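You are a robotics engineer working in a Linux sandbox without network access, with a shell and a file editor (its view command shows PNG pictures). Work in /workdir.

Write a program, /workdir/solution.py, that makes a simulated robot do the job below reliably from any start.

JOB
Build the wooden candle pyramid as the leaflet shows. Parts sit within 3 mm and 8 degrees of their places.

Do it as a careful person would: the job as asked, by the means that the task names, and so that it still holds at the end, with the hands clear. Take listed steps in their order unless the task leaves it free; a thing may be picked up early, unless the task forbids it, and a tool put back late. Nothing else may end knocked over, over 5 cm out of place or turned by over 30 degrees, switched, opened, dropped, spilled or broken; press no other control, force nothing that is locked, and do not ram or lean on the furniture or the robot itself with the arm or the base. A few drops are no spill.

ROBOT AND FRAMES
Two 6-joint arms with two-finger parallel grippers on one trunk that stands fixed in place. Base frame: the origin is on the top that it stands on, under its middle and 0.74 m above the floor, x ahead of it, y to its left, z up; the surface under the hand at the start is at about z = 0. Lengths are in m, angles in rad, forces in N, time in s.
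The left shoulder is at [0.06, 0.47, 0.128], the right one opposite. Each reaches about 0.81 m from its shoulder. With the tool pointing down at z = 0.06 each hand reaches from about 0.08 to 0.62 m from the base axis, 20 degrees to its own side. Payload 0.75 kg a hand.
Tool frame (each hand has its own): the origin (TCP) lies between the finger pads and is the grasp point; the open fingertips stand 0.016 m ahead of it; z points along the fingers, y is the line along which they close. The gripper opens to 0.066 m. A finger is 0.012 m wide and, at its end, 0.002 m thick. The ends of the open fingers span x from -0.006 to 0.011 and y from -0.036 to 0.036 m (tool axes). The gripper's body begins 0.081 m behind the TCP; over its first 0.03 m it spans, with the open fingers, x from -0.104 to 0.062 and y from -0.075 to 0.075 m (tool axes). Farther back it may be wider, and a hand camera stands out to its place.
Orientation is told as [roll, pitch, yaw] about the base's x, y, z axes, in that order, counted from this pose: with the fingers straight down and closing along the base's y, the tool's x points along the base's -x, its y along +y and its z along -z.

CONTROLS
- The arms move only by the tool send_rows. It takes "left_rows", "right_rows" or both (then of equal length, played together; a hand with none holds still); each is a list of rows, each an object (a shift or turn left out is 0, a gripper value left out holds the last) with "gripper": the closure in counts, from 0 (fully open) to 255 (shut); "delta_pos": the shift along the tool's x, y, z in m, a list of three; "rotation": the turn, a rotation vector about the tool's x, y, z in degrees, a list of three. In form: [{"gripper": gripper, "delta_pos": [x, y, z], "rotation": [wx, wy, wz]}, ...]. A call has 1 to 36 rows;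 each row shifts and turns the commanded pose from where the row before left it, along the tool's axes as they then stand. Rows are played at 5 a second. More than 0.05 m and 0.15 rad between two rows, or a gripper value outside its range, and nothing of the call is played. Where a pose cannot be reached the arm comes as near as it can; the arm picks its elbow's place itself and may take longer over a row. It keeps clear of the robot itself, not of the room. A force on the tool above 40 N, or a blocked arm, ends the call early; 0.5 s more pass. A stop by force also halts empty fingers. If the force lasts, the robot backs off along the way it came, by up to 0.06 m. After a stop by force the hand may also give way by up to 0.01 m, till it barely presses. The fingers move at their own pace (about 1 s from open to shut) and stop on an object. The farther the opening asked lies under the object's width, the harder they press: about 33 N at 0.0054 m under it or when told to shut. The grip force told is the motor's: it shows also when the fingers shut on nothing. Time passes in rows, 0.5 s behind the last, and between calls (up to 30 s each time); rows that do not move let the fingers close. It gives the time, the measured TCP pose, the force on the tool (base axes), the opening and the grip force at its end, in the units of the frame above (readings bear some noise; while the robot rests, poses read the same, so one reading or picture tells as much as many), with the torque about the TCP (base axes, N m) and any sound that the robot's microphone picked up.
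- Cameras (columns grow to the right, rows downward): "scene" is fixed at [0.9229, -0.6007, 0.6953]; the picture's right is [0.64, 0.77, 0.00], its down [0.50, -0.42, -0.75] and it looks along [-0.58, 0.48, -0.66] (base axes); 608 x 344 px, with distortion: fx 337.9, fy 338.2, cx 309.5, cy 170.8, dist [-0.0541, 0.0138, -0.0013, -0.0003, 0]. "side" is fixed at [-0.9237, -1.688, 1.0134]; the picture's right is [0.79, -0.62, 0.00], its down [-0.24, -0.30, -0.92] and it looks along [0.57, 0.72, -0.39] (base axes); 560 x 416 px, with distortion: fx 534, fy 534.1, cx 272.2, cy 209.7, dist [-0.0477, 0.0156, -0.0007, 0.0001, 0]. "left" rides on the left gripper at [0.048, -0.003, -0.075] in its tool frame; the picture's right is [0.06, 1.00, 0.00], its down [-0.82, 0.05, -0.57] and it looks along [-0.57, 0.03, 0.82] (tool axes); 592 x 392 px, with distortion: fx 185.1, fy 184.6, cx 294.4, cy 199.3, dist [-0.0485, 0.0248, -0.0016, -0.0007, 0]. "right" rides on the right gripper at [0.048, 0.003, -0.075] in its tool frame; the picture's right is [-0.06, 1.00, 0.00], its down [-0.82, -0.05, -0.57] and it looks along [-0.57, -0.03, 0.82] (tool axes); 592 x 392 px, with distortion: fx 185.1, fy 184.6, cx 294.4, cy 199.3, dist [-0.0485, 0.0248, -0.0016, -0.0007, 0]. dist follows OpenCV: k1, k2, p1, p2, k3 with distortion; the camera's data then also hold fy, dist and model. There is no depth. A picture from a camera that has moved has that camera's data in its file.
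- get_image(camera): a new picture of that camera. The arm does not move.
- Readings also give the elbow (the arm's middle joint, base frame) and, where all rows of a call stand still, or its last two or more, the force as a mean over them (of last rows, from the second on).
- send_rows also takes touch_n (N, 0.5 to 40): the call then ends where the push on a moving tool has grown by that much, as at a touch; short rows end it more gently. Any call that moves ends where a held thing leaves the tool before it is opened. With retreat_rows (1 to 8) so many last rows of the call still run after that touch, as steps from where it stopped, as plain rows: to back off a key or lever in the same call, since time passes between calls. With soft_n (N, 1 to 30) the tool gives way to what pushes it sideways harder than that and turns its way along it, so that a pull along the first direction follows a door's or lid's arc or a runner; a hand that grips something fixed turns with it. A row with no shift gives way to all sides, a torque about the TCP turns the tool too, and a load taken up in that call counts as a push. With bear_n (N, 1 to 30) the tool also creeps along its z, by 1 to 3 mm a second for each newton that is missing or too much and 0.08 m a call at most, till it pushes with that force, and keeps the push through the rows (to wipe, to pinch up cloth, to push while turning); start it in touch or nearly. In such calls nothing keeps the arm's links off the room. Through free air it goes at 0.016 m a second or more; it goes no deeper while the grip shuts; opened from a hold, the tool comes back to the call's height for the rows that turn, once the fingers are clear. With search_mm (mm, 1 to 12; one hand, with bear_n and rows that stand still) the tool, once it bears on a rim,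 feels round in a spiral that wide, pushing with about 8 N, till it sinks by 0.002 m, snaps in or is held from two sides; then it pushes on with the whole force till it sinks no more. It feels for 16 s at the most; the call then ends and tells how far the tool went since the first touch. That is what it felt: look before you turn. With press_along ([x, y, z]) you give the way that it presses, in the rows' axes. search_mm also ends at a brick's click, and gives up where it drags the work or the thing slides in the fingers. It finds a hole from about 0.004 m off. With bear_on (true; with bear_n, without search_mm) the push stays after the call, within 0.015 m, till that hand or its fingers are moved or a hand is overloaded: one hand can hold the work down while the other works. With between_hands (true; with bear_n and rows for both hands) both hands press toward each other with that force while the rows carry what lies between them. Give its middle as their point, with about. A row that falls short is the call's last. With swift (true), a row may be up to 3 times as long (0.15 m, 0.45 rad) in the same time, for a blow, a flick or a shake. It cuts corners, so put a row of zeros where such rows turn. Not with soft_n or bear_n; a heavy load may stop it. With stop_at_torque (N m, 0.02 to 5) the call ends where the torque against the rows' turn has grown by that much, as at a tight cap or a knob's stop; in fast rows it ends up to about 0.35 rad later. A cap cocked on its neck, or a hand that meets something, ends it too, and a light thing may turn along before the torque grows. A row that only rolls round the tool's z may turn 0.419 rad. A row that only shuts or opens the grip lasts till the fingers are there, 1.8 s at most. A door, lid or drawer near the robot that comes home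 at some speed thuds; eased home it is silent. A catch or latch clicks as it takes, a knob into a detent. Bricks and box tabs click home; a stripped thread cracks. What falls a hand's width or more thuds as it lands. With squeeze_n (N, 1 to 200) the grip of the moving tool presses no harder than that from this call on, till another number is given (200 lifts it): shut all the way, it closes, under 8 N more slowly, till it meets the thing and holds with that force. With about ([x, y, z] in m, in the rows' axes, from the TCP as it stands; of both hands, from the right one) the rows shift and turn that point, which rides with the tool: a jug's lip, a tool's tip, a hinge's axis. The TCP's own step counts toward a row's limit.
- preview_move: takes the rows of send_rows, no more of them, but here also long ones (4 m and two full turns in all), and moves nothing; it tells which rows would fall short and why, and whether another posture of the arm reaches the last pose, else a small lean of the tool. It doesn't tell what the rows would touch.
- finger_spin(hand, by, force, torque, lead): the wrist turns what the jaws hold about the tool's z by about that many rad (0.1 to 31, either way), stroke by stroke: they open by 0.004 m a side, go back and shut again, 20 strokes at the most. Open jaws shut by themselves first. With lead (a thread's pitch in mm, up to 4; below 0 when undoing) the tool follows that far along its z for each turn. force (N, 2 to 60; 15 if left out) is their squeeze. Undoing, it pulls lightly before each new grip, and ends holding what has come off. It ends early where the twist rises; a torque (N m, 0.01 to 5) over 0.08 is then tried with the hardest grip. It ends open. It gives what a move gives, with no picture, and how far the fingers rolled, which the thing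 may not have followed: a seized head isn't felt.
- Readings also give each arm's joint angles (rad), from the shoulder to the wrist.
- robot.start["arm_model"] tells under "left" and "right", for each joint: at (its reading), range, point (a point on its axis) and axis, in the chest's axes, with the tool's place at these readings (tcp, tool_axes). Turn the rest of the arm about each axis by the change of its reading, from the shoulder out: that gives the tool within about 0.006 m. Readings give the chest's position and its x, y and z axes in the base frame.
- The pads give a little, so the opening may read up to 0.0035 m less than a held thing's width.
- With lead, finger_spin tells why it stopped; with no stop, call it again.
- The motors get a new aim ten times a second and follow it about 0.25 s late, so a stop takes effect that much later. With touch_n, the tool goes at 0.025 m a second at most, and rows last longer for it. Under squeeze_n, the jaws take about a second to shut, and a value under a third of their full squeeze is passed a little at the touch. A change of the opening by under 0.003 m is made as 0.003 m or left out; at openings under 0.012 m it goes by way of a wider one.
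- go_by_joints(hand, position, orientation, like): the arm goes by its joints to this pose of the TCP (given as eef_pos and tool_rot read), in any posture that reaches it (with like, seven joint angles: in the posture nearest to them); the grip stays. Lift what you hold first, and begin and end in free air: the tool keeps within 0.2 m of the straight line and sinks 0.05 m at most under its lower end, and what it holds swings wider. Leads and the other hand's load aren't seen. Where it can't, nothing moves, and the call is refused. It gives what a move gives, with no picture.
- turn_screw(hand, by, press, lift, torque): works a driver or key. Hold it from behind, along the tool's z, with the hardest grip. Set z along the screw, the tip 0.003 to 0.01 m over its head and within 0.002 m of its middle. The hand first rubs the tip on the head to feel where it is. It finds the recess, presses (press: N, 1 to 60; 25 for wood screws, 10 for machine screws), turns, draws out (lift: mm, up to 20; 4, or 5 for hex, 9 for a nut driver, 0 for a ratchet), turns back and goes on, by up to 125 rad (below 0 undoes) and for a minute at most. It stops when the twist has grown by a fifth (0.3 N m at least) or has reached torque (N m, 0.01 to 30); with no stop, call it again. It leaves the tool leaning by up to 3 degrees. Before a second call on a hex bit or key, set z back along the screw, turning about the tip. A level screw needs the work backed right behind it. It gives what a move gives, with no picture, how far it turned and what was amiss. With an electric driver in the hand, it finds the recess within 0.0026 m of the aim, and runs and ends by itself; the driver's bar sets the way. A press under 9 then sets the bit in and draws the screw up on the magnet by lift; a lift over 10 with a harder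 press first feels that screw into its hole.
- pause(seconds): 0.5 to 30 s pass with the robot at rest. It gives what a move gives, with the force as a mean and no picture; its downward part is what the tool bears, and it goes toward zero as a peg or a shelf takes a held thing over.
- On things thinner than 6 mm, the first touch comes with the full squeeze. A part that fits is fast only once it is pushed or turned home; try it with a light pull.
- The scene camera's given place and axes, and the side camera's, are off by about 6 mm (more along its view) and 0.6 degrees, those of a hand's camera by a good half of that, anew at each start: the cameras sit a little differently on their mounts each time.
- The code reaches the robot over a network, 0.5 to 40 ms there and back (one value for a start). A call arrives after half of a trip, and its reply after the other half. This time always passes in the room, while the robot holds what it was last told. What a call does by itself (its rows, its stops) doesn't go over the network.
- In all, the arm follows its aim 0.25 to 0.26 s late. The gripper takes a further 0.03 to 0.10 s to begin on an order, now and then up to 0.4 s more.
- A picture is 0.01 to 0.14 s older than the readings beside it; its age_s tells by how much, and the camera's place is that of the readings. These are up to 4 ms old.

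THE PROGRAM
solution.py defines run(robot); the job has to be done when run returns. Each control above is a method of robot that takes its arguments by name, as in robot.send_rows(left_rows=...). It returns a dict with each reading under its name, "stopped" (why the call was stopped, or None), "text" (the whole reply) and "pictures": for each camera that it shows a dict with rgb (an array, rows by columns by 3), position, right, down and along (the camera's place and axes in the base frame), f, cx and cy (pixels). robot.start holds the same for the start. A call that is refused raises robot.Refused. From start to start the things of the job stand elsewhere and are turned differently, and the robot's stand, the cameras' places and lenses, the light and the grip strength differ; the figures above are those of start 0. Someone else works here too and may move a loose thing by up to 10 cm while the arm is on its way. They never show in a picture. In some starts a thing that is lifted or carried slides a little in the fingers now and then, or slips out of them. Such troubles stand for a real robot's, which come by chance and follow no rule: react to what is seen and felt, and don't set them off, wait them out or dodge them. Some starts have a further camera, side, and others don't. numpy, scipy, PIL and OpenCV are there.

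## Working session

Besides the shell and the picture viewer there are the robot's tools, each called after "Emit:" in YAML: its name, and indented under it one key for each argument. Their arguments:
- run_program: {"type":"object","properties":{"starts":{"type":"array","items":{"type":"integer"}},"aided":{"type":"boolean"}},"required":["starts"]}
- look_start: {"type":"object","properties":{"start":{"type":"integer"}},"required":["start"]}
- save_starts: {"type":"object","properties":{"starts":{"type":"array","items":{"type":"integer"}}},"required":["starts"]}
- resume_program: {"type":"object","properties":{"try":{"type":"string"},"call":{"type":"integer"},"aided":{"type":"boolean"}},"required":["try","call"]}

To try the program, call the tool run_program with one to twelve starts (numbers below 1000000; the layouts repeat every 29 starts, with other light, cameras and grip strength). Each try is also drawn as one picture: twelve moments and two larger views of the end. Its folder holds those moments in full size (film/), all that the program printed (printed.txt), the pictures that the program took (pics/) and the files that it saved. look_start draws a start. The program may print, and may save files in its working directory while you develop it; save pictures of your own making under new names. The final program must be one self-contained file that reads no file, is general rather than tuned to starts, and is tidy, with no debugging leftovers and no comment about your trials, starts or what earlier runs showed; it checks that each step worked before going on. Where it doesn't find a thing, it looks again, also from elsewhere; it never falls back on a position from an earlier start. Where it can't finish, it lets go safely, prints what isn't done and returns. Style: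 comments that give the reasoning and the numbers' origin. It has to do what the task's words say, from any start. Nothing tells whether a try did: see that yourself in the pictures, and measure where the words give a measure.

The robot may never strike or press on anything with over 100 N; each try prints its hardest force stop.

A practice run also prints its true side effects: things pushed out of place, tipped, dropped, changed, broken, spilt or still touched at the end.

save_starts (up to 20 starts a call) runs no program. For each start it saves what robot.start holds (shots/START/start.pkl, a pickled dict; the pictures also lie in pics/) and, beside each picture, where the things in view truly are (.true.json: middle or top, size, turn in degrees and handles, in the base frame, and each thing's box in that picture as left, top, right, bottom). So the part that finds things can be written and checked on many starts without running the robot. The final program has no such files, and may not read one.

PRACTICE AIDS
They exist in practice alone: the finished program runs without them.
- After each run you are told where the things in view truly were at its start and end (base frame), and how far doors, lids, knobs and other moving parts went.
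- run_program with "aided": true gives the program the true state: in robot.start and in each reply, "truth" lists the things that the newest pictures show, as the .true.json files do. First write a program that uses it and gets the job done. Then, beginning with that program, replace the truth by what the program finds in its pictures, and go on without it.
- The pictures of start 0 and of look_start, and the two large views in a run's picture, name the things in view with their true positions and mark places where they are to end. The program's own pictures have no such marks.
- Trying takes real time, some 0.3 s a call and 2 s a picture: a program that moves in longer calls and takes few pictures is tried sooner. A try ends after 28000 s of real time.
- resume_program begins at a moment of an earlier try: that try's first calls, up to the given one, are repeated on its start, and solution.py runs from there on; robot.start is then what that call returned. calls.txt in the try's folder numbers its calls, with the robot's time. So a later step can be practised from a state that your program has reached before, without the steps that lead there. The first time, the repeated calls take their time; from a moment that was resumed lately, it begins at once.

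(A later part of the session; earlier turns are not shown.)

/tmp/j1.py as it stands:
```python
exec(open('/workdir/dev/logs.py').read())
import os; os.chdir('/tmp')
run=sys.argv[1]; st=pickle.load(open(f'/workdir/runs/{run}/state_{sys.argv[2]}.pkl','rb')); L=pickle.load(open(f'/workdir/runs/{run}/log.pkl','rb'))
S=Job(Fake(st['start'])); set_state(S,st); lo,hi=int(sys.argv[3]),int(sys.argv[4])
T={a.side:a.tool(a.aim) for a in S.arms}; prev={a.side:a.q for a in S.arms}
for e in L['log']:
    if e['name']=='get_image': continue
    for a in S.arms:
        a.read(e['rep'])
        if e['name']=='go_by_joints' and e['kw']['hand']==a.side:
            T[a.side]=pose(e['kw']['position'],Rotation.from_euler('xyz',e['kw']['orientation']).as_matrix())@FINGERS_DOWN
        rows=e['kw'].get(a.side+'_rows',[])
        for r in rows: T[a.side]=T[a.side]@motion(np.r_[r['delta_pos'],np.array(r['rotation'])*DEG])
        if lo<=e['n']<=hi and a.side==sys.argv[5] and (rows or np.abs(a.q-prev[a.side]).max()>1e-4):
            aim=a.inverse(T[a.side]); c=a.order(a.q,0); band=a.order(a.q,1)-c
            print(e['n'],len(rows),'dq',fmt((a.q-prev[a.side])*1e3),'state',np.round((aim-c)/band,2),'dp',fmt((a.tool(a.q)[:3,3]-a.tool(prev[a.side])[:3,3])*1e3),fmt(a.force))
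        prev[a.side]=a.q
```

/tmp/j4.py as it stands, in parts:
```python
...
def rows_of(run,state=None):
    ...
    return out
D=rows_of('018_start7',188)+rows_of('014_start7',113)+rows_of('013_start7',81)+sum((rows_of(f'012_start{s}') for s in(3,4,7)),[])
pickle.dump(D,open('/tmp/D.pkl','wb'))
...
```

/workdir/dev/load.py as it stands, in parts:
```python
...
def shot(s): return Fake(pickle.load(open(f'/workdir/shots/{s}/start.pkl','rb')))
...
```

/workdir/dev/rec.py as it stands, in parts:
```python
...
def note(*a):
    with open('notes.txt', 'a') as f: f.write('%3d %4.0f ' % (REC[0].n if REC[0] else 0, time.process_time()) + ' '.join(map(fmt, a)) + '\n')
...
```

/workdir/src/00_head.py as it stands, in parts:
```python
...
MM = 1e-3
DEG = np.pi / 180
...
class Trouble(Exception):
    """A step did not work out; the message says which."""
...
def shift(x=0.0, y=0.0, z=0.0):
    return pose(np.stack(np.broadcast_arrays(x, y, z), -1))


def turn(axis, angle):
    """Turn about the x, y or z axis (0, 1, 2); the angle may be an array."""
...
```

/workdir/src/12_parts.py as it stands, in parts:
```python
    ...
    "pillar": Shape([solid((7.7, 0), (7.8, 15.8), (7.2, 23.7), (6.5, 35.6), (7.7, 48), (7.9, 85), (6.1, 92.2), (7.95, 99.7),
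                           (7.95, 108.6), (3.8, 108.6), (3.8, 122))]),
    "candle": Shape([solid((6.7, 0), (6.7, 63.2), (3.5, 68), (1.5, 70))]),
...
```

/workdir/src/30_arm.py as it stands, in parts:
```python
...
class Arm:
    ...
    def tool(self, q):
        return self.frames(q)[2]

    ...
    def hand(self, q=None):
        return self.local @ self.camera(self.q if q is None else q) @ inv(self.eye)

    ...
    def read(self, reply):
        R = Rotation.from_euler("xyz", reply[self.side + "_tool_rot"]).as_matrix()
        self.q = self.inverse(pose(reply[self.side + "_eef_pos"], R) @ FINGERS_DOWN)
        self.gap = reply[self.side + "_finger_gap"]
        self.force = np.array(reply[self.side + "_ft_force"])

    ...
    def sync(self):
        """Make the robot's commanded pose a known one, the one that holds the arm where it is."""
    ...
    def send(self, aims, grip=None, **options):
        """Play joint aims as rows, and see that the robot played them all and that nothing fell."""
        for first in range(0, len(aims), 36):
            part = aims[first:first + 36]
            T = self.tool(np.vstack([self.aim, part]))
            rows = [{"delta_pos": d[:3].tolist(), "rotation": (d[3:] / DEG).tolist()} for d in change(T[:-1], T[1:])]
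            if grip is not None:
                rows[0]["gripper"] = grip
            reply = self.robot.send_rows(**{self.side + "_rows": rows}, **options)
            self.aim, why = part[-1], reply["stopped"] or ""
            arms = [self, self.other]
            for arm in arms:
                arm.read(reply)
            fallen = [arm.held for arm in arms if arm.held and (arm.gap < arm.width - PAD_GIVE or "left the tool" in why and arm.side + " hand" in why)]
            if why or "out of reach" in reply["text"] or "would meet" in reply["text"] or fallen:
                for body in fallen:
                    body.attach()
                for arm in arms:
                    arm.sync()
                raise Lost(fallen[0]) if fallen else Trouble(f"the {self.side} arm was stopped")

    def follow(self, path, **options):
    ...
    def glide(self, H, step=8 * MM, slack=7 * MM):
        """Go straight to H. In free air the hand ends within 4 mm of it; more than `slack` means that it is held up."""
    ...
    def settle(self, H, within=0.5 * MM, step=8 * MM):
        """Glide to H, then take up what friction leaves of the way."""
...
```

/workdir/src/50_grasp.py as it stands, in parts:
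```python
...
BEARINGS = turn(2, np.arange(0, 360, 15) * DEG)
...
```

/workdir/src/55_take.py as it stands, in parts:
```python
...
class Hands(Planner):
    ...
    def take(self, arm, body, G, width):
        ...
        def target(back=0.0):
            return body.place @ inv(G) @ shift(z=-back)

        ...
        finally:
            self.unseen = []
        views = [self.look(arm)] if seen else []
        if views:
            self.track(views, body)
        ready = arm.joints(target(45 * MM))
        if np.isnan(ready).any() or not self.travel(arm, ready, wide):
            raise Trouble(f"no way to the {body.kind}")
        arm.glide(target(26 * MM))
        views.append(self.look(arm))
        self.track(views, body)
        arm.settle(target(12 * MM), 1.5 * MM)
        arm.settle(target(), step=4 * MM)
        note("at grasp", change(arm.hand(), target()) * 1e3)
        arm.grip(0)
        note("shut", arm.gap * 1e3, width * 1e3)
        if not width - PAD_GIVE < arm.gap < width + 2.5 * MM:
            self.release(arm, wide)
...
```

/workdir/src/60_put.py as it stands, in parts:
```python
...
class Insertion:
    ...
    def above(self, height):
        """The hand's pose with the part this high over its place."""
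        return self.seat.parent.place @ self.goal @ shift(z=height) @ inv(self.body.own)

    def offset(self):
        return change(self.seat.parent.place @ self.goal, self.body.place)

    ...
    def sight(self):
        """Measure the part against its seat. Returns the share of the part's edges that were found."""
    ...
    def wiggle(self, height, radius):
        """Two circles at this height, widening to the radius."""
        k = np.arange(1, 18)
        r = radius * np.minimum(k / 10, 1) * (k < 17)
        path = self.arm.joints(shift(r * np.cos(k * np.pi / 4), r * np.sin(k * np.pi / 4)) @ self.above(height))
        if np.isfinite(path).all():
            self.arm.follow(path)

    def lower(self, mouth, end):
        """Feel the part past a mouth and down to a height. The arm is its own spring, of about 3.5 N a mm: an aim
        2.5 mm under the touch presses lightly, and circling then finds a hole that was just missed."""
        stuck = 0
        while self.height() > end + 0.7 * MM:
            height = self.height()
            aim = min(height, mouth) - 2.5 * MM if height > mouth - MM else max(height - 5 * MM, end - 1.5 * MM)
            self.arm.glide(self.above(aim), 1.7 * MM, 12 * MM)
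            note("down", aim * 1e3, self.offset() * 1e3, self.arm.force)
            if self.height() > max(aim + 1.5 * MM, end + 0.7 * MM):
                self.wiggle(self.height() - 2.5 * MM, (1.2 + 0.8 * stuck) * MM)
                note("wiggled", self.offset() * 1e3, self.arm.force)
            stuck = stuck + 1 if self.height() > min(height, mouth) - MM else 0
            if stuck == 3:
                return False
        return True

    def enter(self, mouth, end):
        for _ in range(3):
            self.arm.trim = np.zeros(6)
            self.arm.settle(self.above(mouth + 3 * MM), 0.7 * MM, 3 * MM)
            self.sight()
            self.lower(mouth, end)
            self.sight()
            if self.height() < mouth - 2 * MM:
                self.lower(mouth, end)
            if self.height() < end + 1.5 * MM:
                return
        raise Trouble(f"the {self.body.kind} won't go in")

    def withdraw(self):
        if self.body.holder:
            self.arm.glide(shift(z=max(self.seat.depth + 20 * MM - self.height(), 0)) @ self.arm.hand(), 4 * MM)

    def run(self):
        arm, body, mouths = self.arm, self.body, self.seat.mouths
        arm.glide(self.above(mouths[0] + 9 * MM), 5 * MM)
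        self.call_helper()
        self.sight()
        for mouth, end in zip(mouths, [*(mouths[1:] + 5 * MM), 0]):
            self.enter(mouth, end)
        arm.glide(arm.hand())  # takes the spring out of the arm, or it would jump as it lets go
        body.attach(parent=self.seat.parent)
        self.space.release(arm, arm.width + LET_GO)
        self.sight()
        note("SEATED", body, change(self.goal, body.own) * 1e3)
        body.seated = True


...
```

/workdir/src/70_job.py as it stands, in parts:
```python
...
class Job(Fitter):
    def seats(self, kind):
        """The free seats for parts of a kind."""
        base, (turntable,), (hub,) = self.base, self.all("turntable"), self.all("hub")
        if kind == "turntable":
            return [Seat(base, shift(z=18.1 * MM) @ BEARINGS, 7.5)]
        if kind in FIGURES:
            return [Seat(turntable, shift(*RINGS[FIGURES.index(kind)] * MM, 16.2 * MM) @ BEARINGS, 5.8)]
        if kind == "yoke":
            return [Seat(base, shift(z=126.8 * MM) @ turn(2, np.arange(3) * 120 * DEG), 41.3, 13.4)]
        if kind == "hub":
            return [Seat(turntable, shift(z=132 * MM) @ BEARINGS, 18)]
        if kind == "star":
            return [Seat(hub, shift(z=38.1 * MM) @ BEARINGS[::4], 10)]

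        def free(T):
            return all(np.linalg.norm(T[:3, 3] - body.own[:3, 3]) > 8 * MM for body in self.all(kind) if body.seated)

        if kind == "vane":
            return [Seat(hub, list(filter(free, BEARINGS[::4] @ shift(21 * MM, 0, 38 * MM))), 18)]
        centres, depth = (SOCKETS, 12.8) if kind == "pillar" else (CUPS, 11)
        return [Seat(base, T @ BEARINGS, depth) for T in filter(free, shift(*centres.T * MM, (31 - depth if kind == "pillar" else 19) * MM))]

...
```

```bash
cd /workdir; python3 /tmp/j1.py 019_start7 456 653 695 right | cut -c1-150
```

```text
653 19 dq [0.4 2.2 -3.5 -2.9 -0.5 2.0] state [ 1.83  0.28 -1.93  0.83  3.42  1.04] dp [0.6 0.8 0.3] [2.3 4.2 1.8]
654 9 dq [-1.4 0.9 -60.6 9.8 71.3 -15.4] state [ 1.76  0.84 -2.62 -1.19  2.32  2.89] dp [-0.9 -0.5 16.5] [0.7 0.7 0.9]
655 3 dq [0.1 0.0 -7.4 -2.5 5.5 1.2] state [ 2.78  1.   -2.43 -1.59  1.52  4.51] dp [0.5 0.2 2.4] [0.700 0.000 0.500]
656 3 dq [3.6 4.2 0.6 -2.0 -0.7 5.9] state [ 1.88  0.93 -2.51 -0.99  1.7   3.26] dp [-1.3 1.0 -2.4] [-2.1 -5.4 -3.5]
657 3 dq [0.8 2.6 -3.1 -1.7 7.6 6.0] state [ 1.11  0.82 -2.07  0.42 -0.05  1.25] dp [-0.3 -0.4 -0.9] [-2.3 -4.8 -3.2]
660 5 dq [0.7 3.2 -1.9 1.5 -7.3 -5.5] state [-0.15  1.25 -2.14  1.81  1.69 -1.06] dp [0.1 2.0 -0.2] [-1.7 -3.1 0.8]
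661 19 dq [-1.1 -5.1 7.1 1.1 -3.0 -2.4] state [ 1.06  0.51 -2.21  0.37  2.88  0.72] dp [-0.1 -1.3 0.2] [-0.2 0.7 0.9]
662 5 dq [-1.2 -0.3 0.0 0.3 2.2 -0.3] state [ 0.88  1.53 -3.13  1.21  2.79 -0.18] dp [0.400 -0.600 -0.100] [-2.3 -4.8 -1.8]
663 19 dq [-0.5 2.7 -2.9 -0.5 -1.8 0.7] state [ 1.78  0.38 -1.85  0.46  2.71  0.57] dp [0.7 0.9 -0.1] [1.6 3.8 2.5]
664 4 dq [-0.8 1.1 -2.3 4.8 2.0 -9.3] state [ 1.6   1.33 -2.4  -0.41  2.72  2.68] dp [-0.300 0.300 0.100] [-1.1 -3.7 -0.9]
665 19 dq [-3.0 -1.9 2.8 0.5 -2.0 2.3] state [ 3.44  0.43 -1.91 -1.58  2.53  2.9 ] dp [1.3 -0.9 0.1] [0.3 2.1 2.3]
668 7 dq [0.5 -1.3 -55.5 -2.0 65.0 1.6] state [ 1.19  0.6  -2.97  0.9   1.97  0.03] dp [-0.5 -1.8 16.4] [-1.3 -5.1 -4.7]
669 0 dq [0.1 0.7 -5.0 -0.1 3.3 0.0] state [ 1.16  0.56 -2.27  0.93  1.05  0.03] dp [0.1 0.3 1.3] [-1.9 -3.5 -2.2]
670 6 dq [0.1 9.0 -21.8 3.6 22.7 -7.6] state [ 1.51  1.04 -3.11  0.51  2.    1.4 ] dp [-0.4 0.8 1.6] [-0.5 -2.0 -1.0]
671 5 dq [0.4 2.7 33.8 -0.6 -38.5 1.1] state [ 1.59  0.86 -1.36  0.33  1.27  2.25] dp [0.4 1.4 -11.1] [0.2 1.0 0.0]
672 0 dq [-0.1 -0.0 1.4 1.3 -0.4 -2.4] state [ 1.65  0.86 -1.55 -0.16  1.38  3.07] dp [-0.200 -0.100 -0.500] [-0.2 0.5 0.9]
675 4 dq [-4.9 -9.0 41.0 9.2 -41.3 -13.9] state [ 1.76 -0.24 -1.67 -0.43  2.14  2.1 ] dp [0.6 -1.2 -7.5] [0.4 3.1 -0.8]
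676 3 dq [-0.4 -0.5 -0.9 0.3 1.5 -2.2] state [ 3.27  0.9  -3.38 -1.91  3.78  4.88] dp [0.100 -0.200 0.500] [1.0 0.3 0.1]
677 3 dq [4.7 -0.7 1.3 -1.6 0.3 6.6] state [ 2.05  1.05 -3.56 -1.71  4.31  3.63] dp [-2.2 0.5 -0.2] [-1.4 -3.6 -2.0]
678 3 dq [-0.2 1.6 -3.7 -1.9 8.0 6.1] state [ 1.63  1.05 -3.05 -1.01  2.08  1.6 ] dp [0.200 -0.700 -0.200] [-1.6 -4.1 -2.6]
681 5 dq [0.3 -2.2 10.9 -3.3 -29.6 0.8] state [ 1.59  1.23 -1.16 -0.26  4.56  3.34] dp [1.4 2.6 -0.2] [1.0 2.0 7.8]
682 19 dq [-2.0 -6.3 5.3 3.1 10.9 -3.2] state [ 2.95  0.55 -2.23 -1.78  2.52  4.46] dp [-0.7 -3.4 0.1] [1.4 1.6 0.1]
683 5 dq [1.4 9.1 -10.7 -1.2 -4.4 3.4] state [ 2.07  1.09 -1.41 -0.92  3.4   3.36] dp [0.8 3.5 -0.1] [1.6 3.6 6.4]
684 19 dq [-2.2 -5.5 7.0 2.1 1.5 -3.8] state [ 3.29  0.37 -1.7  -2.11  3.15  4.58] dp [-0.0 -2.2 -0.0] [2.6 5.2 2.6]
685 5 dq [2.5 1.1 -2.7 -4.1 6.8 1.8] state [ 2.01  1.32 -2.01 -0.25  1.41  4.  ] dp [-0.8 -0.3 -0.2] [-0.4 0.5 1.0]
686 19 dq [-1.1 -1.1 3.3 -1.5 -7.2 5.8] state [ 2.69  0.37 -1.71  0.05  2.97  2.05] dp [1.0 0.2 0.0] [2.1 4.4 1.1]
689 4 dq [-1.7 2.5 -14.3 8.2 21.6 -11.7] state [ 1.3   0.93 -2.22 -0.04  0.92  1.02] dp [-0.8 -0.7 2.2] [-1.2 -3.1 -1.2]
690 3 dq [-0.6 1.4 -2.5 -4.3 0.2 -0.1] state [ 2.37  1.03 -2.57  0.43  1.02  2.64] dp [1.2 0.1 0.2] [-0.9 -5.2 -3.2]
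691 3 dq [0.2 2.9 0.2 5.8 -0.4 0.7] state [ 2.86  1.02 -2.74 -0.4   1.2   3.04] dp [-0.9 0.7 -1.6] [0.9 0.0 -0.5]
692 3 dq [1.1 -0.3 0.8 -0.1 -1.5 1.9] state [ 2.9   1.04 -2.85 -1.8   1.88  2.94] dp [-0.500 0.300 -0.000] [-0.9 -2.4 -1.7]
695 5 dq [-0.0 -3.9 13.9 1.3 -28.0 -1.1] state [ 2.26  0.99 -0.75 -2.24  2.73  3.45] dp [0.5 1.9 -0.6] [1.1 3.6 8.9]
```

```bash
cd /workdir; cat > /tmp/j7.py <<'E'
src=open('/tmp/j4.py').read(); exec(src[:src.index("D=rows_of")])
D=rows_of(sys.argv[1],int(sys.argv[2])); arm=Job(shot(7)).arms[sys.argv[3]=='right']
E=[d for d in D if d['side']==sys.argv[3]]
R=np.array([np.r_[arm.tool(d['aims'][-1])[:3,3]-arm.tool(d['c'])[:3,3],d['aims'][-1]-d['c']] for d in E])*1e3
for k in range(0,len(R),8): print(E[k]['n'],R[k:k+8].mean(0).round(1),np.mean([d['f'] for d in E[k:k+8]],0).round(1))
E
python3 /tmp/j7.py 019_start7 456 right
```

```text
458 [-0.7 -2.3  0.2 -0.7 -6.   4.9  0.8  5.9 -0.2] [ 0.3  1.1 -0.2]
469 [-0.1 -0.3  2.  -2.2 -5.3 -2.   4.2  5.6 -4.1] [ 0.4  0.5 -0.7]
482 [ 0.7 -0.4 -0.9 -2.1  1.6  0.   1.5  1.1 -1.1] [ 0.1  0.2 -0.3]
492 [ 0.8 -0.7 -0.2 -3.   1.5 -2.1  2.4  4.3 -5. ] [0.6 1.8 0.3]
506 [-0.3 -0.5  1.7 -2.1 -1.2 -0.7  1.5  3.5 -1.4] [0.8 1.4 0.1]
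519 [-0.2  0.5  1.  -2.2  1.1 -3.8  1.8  8.   0.2] [-0.4 -0.4 -0.8]
528 [ 0.8 -0.6  2.7 -2.1 -1.9 -5.5  1.2  5.5 -4.5] [1.1 2.6 0.3]
541 [ 0.3  0.4 -2.9 -0.8  8.3 -5.9  2.1  7.9 -2.3] [-0.1 -0.3  1.6]
551 [ 0.3  0.3 -1.9 -0.4  5.3 -3.3  0.4  4.  -3.3] [-0.2 -0.1  0.4]
559 [-0.3  0.8 -0.4  0.7  3.7 -4.8  1.1  3.3 -0.5] [0.1 0.6 0.1]
571 [ 0.5  1.  -1.9 -1.1  7.4 -6.2  3.   3.9 -1.8] [0.  0.  0.1]
581 [-0.3  0.8 -2.   0.6  8.3 -8.8  1.5 10.5 -0.9] [0.6 1.7 2.7]
591 [ -0.8   2.1  -1.3   2.4   9.2 -10.6   1.6   6.3   1.3] [-0.5 -0.8 -0.6]
603 [-0.7  2.1 -4.4  2.1 12.1 -6.4  1.3  3.9  0.5] [-0.1 -0.1  0.7]
613 [-1.   1.4 -2.8  2.   9.3 -7.2  2.5  7.2  0.2] [-0.1  0.6  1.5]
623 [ -0.3   2.2  -0.9   1.8   9.8 -12.8   0.4   7.8   4.2] [0.1 0.4 1.4]
633 [ -0.9   2.9  -2.6   3.3  13.8 -13.9   0.9   8.4   5. ] [0.4 0.3 0.5]
641 [ -0.9   2.6  -2.9   3.1  13.6 -13.3   1.2   9.4   3.7] [0.1 1.3 2.1]
651 [ -0.5   3.9  -2.7   3.7  16.6 -17.   -0.7   7.6   5.9] [-0.3 -1.   0. ]
661 [ -0.8   3.7  -2.6   3.8  16.  -17.    0.6   8.5   3.9] [-0.4 -1.  -0.3]
675 [ -1.3   3.   -2.3   5.3  14.3 -16.4  -3.3  11.7  10.5] [0.6 1.  1.4]
685 [ -1.2   4.   -3.6   5.4  16.8 -14.6  -1.7   5.8   8.3] [0.3 0.1 0.6]
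697 [ -0.2   3.7  -3.6   3.2  16.2 -13.6  -1.    4.1   7.4] [-1.2 -2.7 -1.2]
709 [ -1.1   2.9  -3.3   5.   13.9 -11.9  -3.1   7.    8.9] [-0.1 -0.3  1.7]
```

```bash
cd /workdir; python3 - <<'E'
p='src/70_job.py'; s=open(p).read()
s=s.replace("shift(z=126.8 * MM) @ turn(2, np.arange(3) * 120 * DEG), 41.3, 13.4)","shift(z=124.2 * MM) @ turn(2, np.arange(3) * 120 * DEG), 43.9, 16)")
s=s.replace("shift(z=132 * MM) @ BEARINGS, 18)","shift(z=134 * MM) @ BEARINGS, 16)")
open(p,'w').write(s)
p='src/12_parts.py'; s=open(p).read()
s=s.replace("(7.95, 108.6), (3.8, 108.6)","(7.95, 106), (3.8, 106)")
open(p,'w').write(s)
p='src/60_put.py'; s=open(p).read()
i=s.index('    def lower('); j=s.index('    def withdraw')
s=s[:i]+'''    def lower(self, mouth, end, radius):
        """Feel the part past a mouth and down to a height. The arm is its own spring, of about 3.5 N a mm: an aim
        2.5 mm under the touch presses lightly, and circling then finds a hole that was just missed."""
        stuck = 0
        while self.height() > end + 0.8 * MM and stuck < 2:
            height = self.height()
            aim = min(height, mouth) - 2.5 * MM if height > mouth - MM else max(height - 5 * MM, end - 1.5 * MM)
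            self.arm.glide(self.above(aim), 1.7 * MM, 12 * MM)
            note("down", aim * 1e3, self.offset() * 1e3, self.arm.force)
            if self.height() > max(aim + 1.8 * MM, end + 0.8 * MM):
                self.wiggle(self.height() - 2.2 * MM, radius + stuck * 0.9 * MM)
                note("wiggled", self.offset() * 1e3, self.arm.force)
            stuck = stuck + 1 if self.height() > min(height, mouth) - MM else 0

    def enter(self, mouth, end):
        """Try afresh from above the mouth until the part is down. The arm scatters by about 0.7 mm with each
        move, which is more than most holes allow, so a try may fail by chance."""
        for attempt in range(6):
            self.arm.settle(self.above(mouth + 3 * MM), 0.7 * MM, 3 * MM)
            self.sight()
            for _ in range(2):
                self.lower(mouth, end, (1.4 + 0.2 * attempt) * MM)
                self.sight()
                if self.height() < end + 1.5 * MM:
                    return
                if self.height() > mouth - 2 * MM:
                    break
            self.arm.glide(self.above(mouth + 7 * MM), 3 * MM)
            self.arm.sync()
        raise Trouble(f"the {self.body.kind} won't go in")

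'''+s[j:]
s=s.replace('''        arm.glide(self.above(mouths[0] + 9 * MM), 5 * MM)
''','''        arm.sync()
        arm.glide(self.above(mouths[0] + 9 * MM), 5 * MM)
''')
open(p,'w').write(s)
p='src/30_arm.py'; s=open(p).read()
s=s.replace('''        for _ in range(3):
            if np.linalg.norm(self.hand()''','''        for _ in range(2):
            if np.linalg.norm(self.hand()''')
open(p,'w').write(s)
p='src/55_take.py'; s=open(p).read()
s=s.replace('''        arm.glide(target(26 * MM))
''','''        arm.sync()
        arm.glide(target(26 * MM))
''')
open(p,'w').write(s)
E
sed -i 's/for _ in range(3):\(\s*\)$/for _ in range(1):/' src/70_job.py; grep -n "in range(1)" src/70_job.py; ./cfg 019_start7 510 3
```

```text
38:        for _ in range(1):
```

Emit:
resume_program:
  try: "019_start7"
  call: 510

```text
start 7: the program ran to its end; ended at 926 s after 7 calls; force stops 0; side effects: none; picture: runs/020_start7/film.png
truly, at the start (base frame, m): pyramid base middle [0.257, 0.036, 0.016], turned -88.0 degrees; wooden pillar middle [0.345, 0.39, 0.069], turned -83.0 degrees; red candle middle [0.286, 0.383, 0.043], turned -83.0 degrees; wooden pillar middle [0.352, 0.33, 0.069], turned -83.0 degrees; red candle middle [0.293, 0.323, 0.043], turned -83.0 degrees; wooden pillar middle [0.359, 0.271, 0.069], turned -83.0 degrees; red candle middle [0.3, 0.264, 0.043], turned -83.0 degrees; pyramid turntable middle [0.176, 0.347, 0.075], turned 112.0 degrees; little fir tree middle [0.457, 0.421, 0.026], turned 72.0 degrees; little snowman middle [0.393, 0.168, 0.026], turned 17.0 degrees; little bell middle [0.2, 0.439, 0.024], turned -169.0 degrees; three-armed yoke middle [0.163, -0.185, 0.007], turned -61.0 degrees; vane hub middle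 [0.198, -0.37, 0.024], turned 36.0 degrees; wooden vane middle [0.35, -0.125, 0.026], turned 0.0 degrees; wooden vane middle [-0.031, -0.33, 0.011], turned -69.0 degrees; wooden vane middle [0.53, -0.245, 0.011], turned 43.0 degrees
truly, at the end (base frame, m): pyramid base middle [0.257, 0.035, 0.016], turned -88.0 degrees; wooden pillar middle [0.225, -0.024, 0.079], turned -146.0 degrees; wooden pillar middle [0.325, 0.038, 0.079], turned -178.0 degrees; red candle middle [0.174, 0.033, 0.053], turned -43.0 degrees; wooden pillar middle [0.221, 0.093, 0.079], turned -132.0 degrees; red candle middle [0.296, 0.109, 0.053], turned -162.0 degrees; pyramid turntable middle [0.257, 0.035, 0.093], turned 93.0 degrees; little fir tree middle [0.241, 0.06, 0.06], turned 30.0 degrees; little snowman middle [0.243, 0.008, 0.06], turned 32.0 degrees; little bell middle [0.287, 0.037, 0.058], turned 165.0 degrees; three-armed yoke middle [0.272, 0.036, 0.131], turned -88.0 degrees; vane hub middle [0.198, -0.37, 0.024], turned 36.0 degrees; wooden vane middle [0.35, -0.125, 0.026], turned 0.0 degrees; wooden vane middle [-0.031, -0.33, 0.011], turned -69.0 degrees; wooden vane middle [0.53, -0.245, 0.011], turned 43.0 degrees; wooden vane middle [0.32, -0.259, 0.027], turned -172.0 degrees
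hub: the right arm was stopped
Traceback (most recent call last):
  File "solution.py", line 1905, in run
    S.attend(kind); checkpoint(S, kind)
    ~~~~~~~~^^^^^^
  File "solution.py", line 1805, in attend
    raise Trouble(f"the {kind} is not in its place")
<run_path>.Trouble: the hub is not in its place
real 17 pics 1 moves 15 cpu 2 calls 517
```

```bash
cd /workdir; ./show 020_start7
```

```text
510 CHECKPOINT resumed
510 pick hub right 30 [-0.0 -0.0 47.4]
514 track hub 1 0.674 153 [0.3 -2.0 -0.2 -15.2 -0.5 -4.1]
515 SHORT clock: 924.9
leftpos: [0.2234, 0.3549, 0.3283]
left_rot: [0.015, -0.498, -1.536]
leftorce: [-0.4, -1.1, -0.3]
leftnt: [-0.01, -0.01, 0.06]
lefter_gap: 0.066
leftper_force: 0.0
leftt angles: [0.127, -0.62, 0.0, 1.861, 0.497, 1.768, -1.272]
leftw: [-0.065, 0.486, 0.407]
righ_pos: [0.1548, -0.3678, 0.0889]
righl_rot: [0.298, -0.407, 3.138]
righfo
517 TROUBLE the right arm was stopped
```

```bash
cd /workdir; python3 - <<'E'
import pickle
L=pickle.load(open('runs/020_start7/log.pkl','rb'))
for e in L['log']:
    r=e['rep']; print(e['n'],e['name'],len(e['kw'].get('right_rows',[])),r.get('right_joint angles'),[l for l in r['text'].split('\n') if not l.startswith(('left','right','chest','clock','taken'))])
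E
```

```text
511 send_rows 0 [1.215, 0.37, 0.0, 1.19, -0.01, 1.417, 0.12] []
512 send_rows 3 [1.216, 0.368, 0.0, 1.19, -0.016, 1.415, 0.12] []
513 send_rows 34 [1.689, -0.126, 0.0, 2.334, -0.452, 1.653, -2.576] []
514 get_image 0 None []
515 send_rows 27 [0.756, -0.241, 0.0, 2.41, 0.047, 1.468, -2.461] []
516 go_by_joints 0 [0.756, -0.241, 0.0, 2.41, 0.047, 1.466, -2.461] []
517 go_by_joints 0 [0.756, -0.241, 0.0, 2.41, 0.047, 1.466, -2.461] []
```

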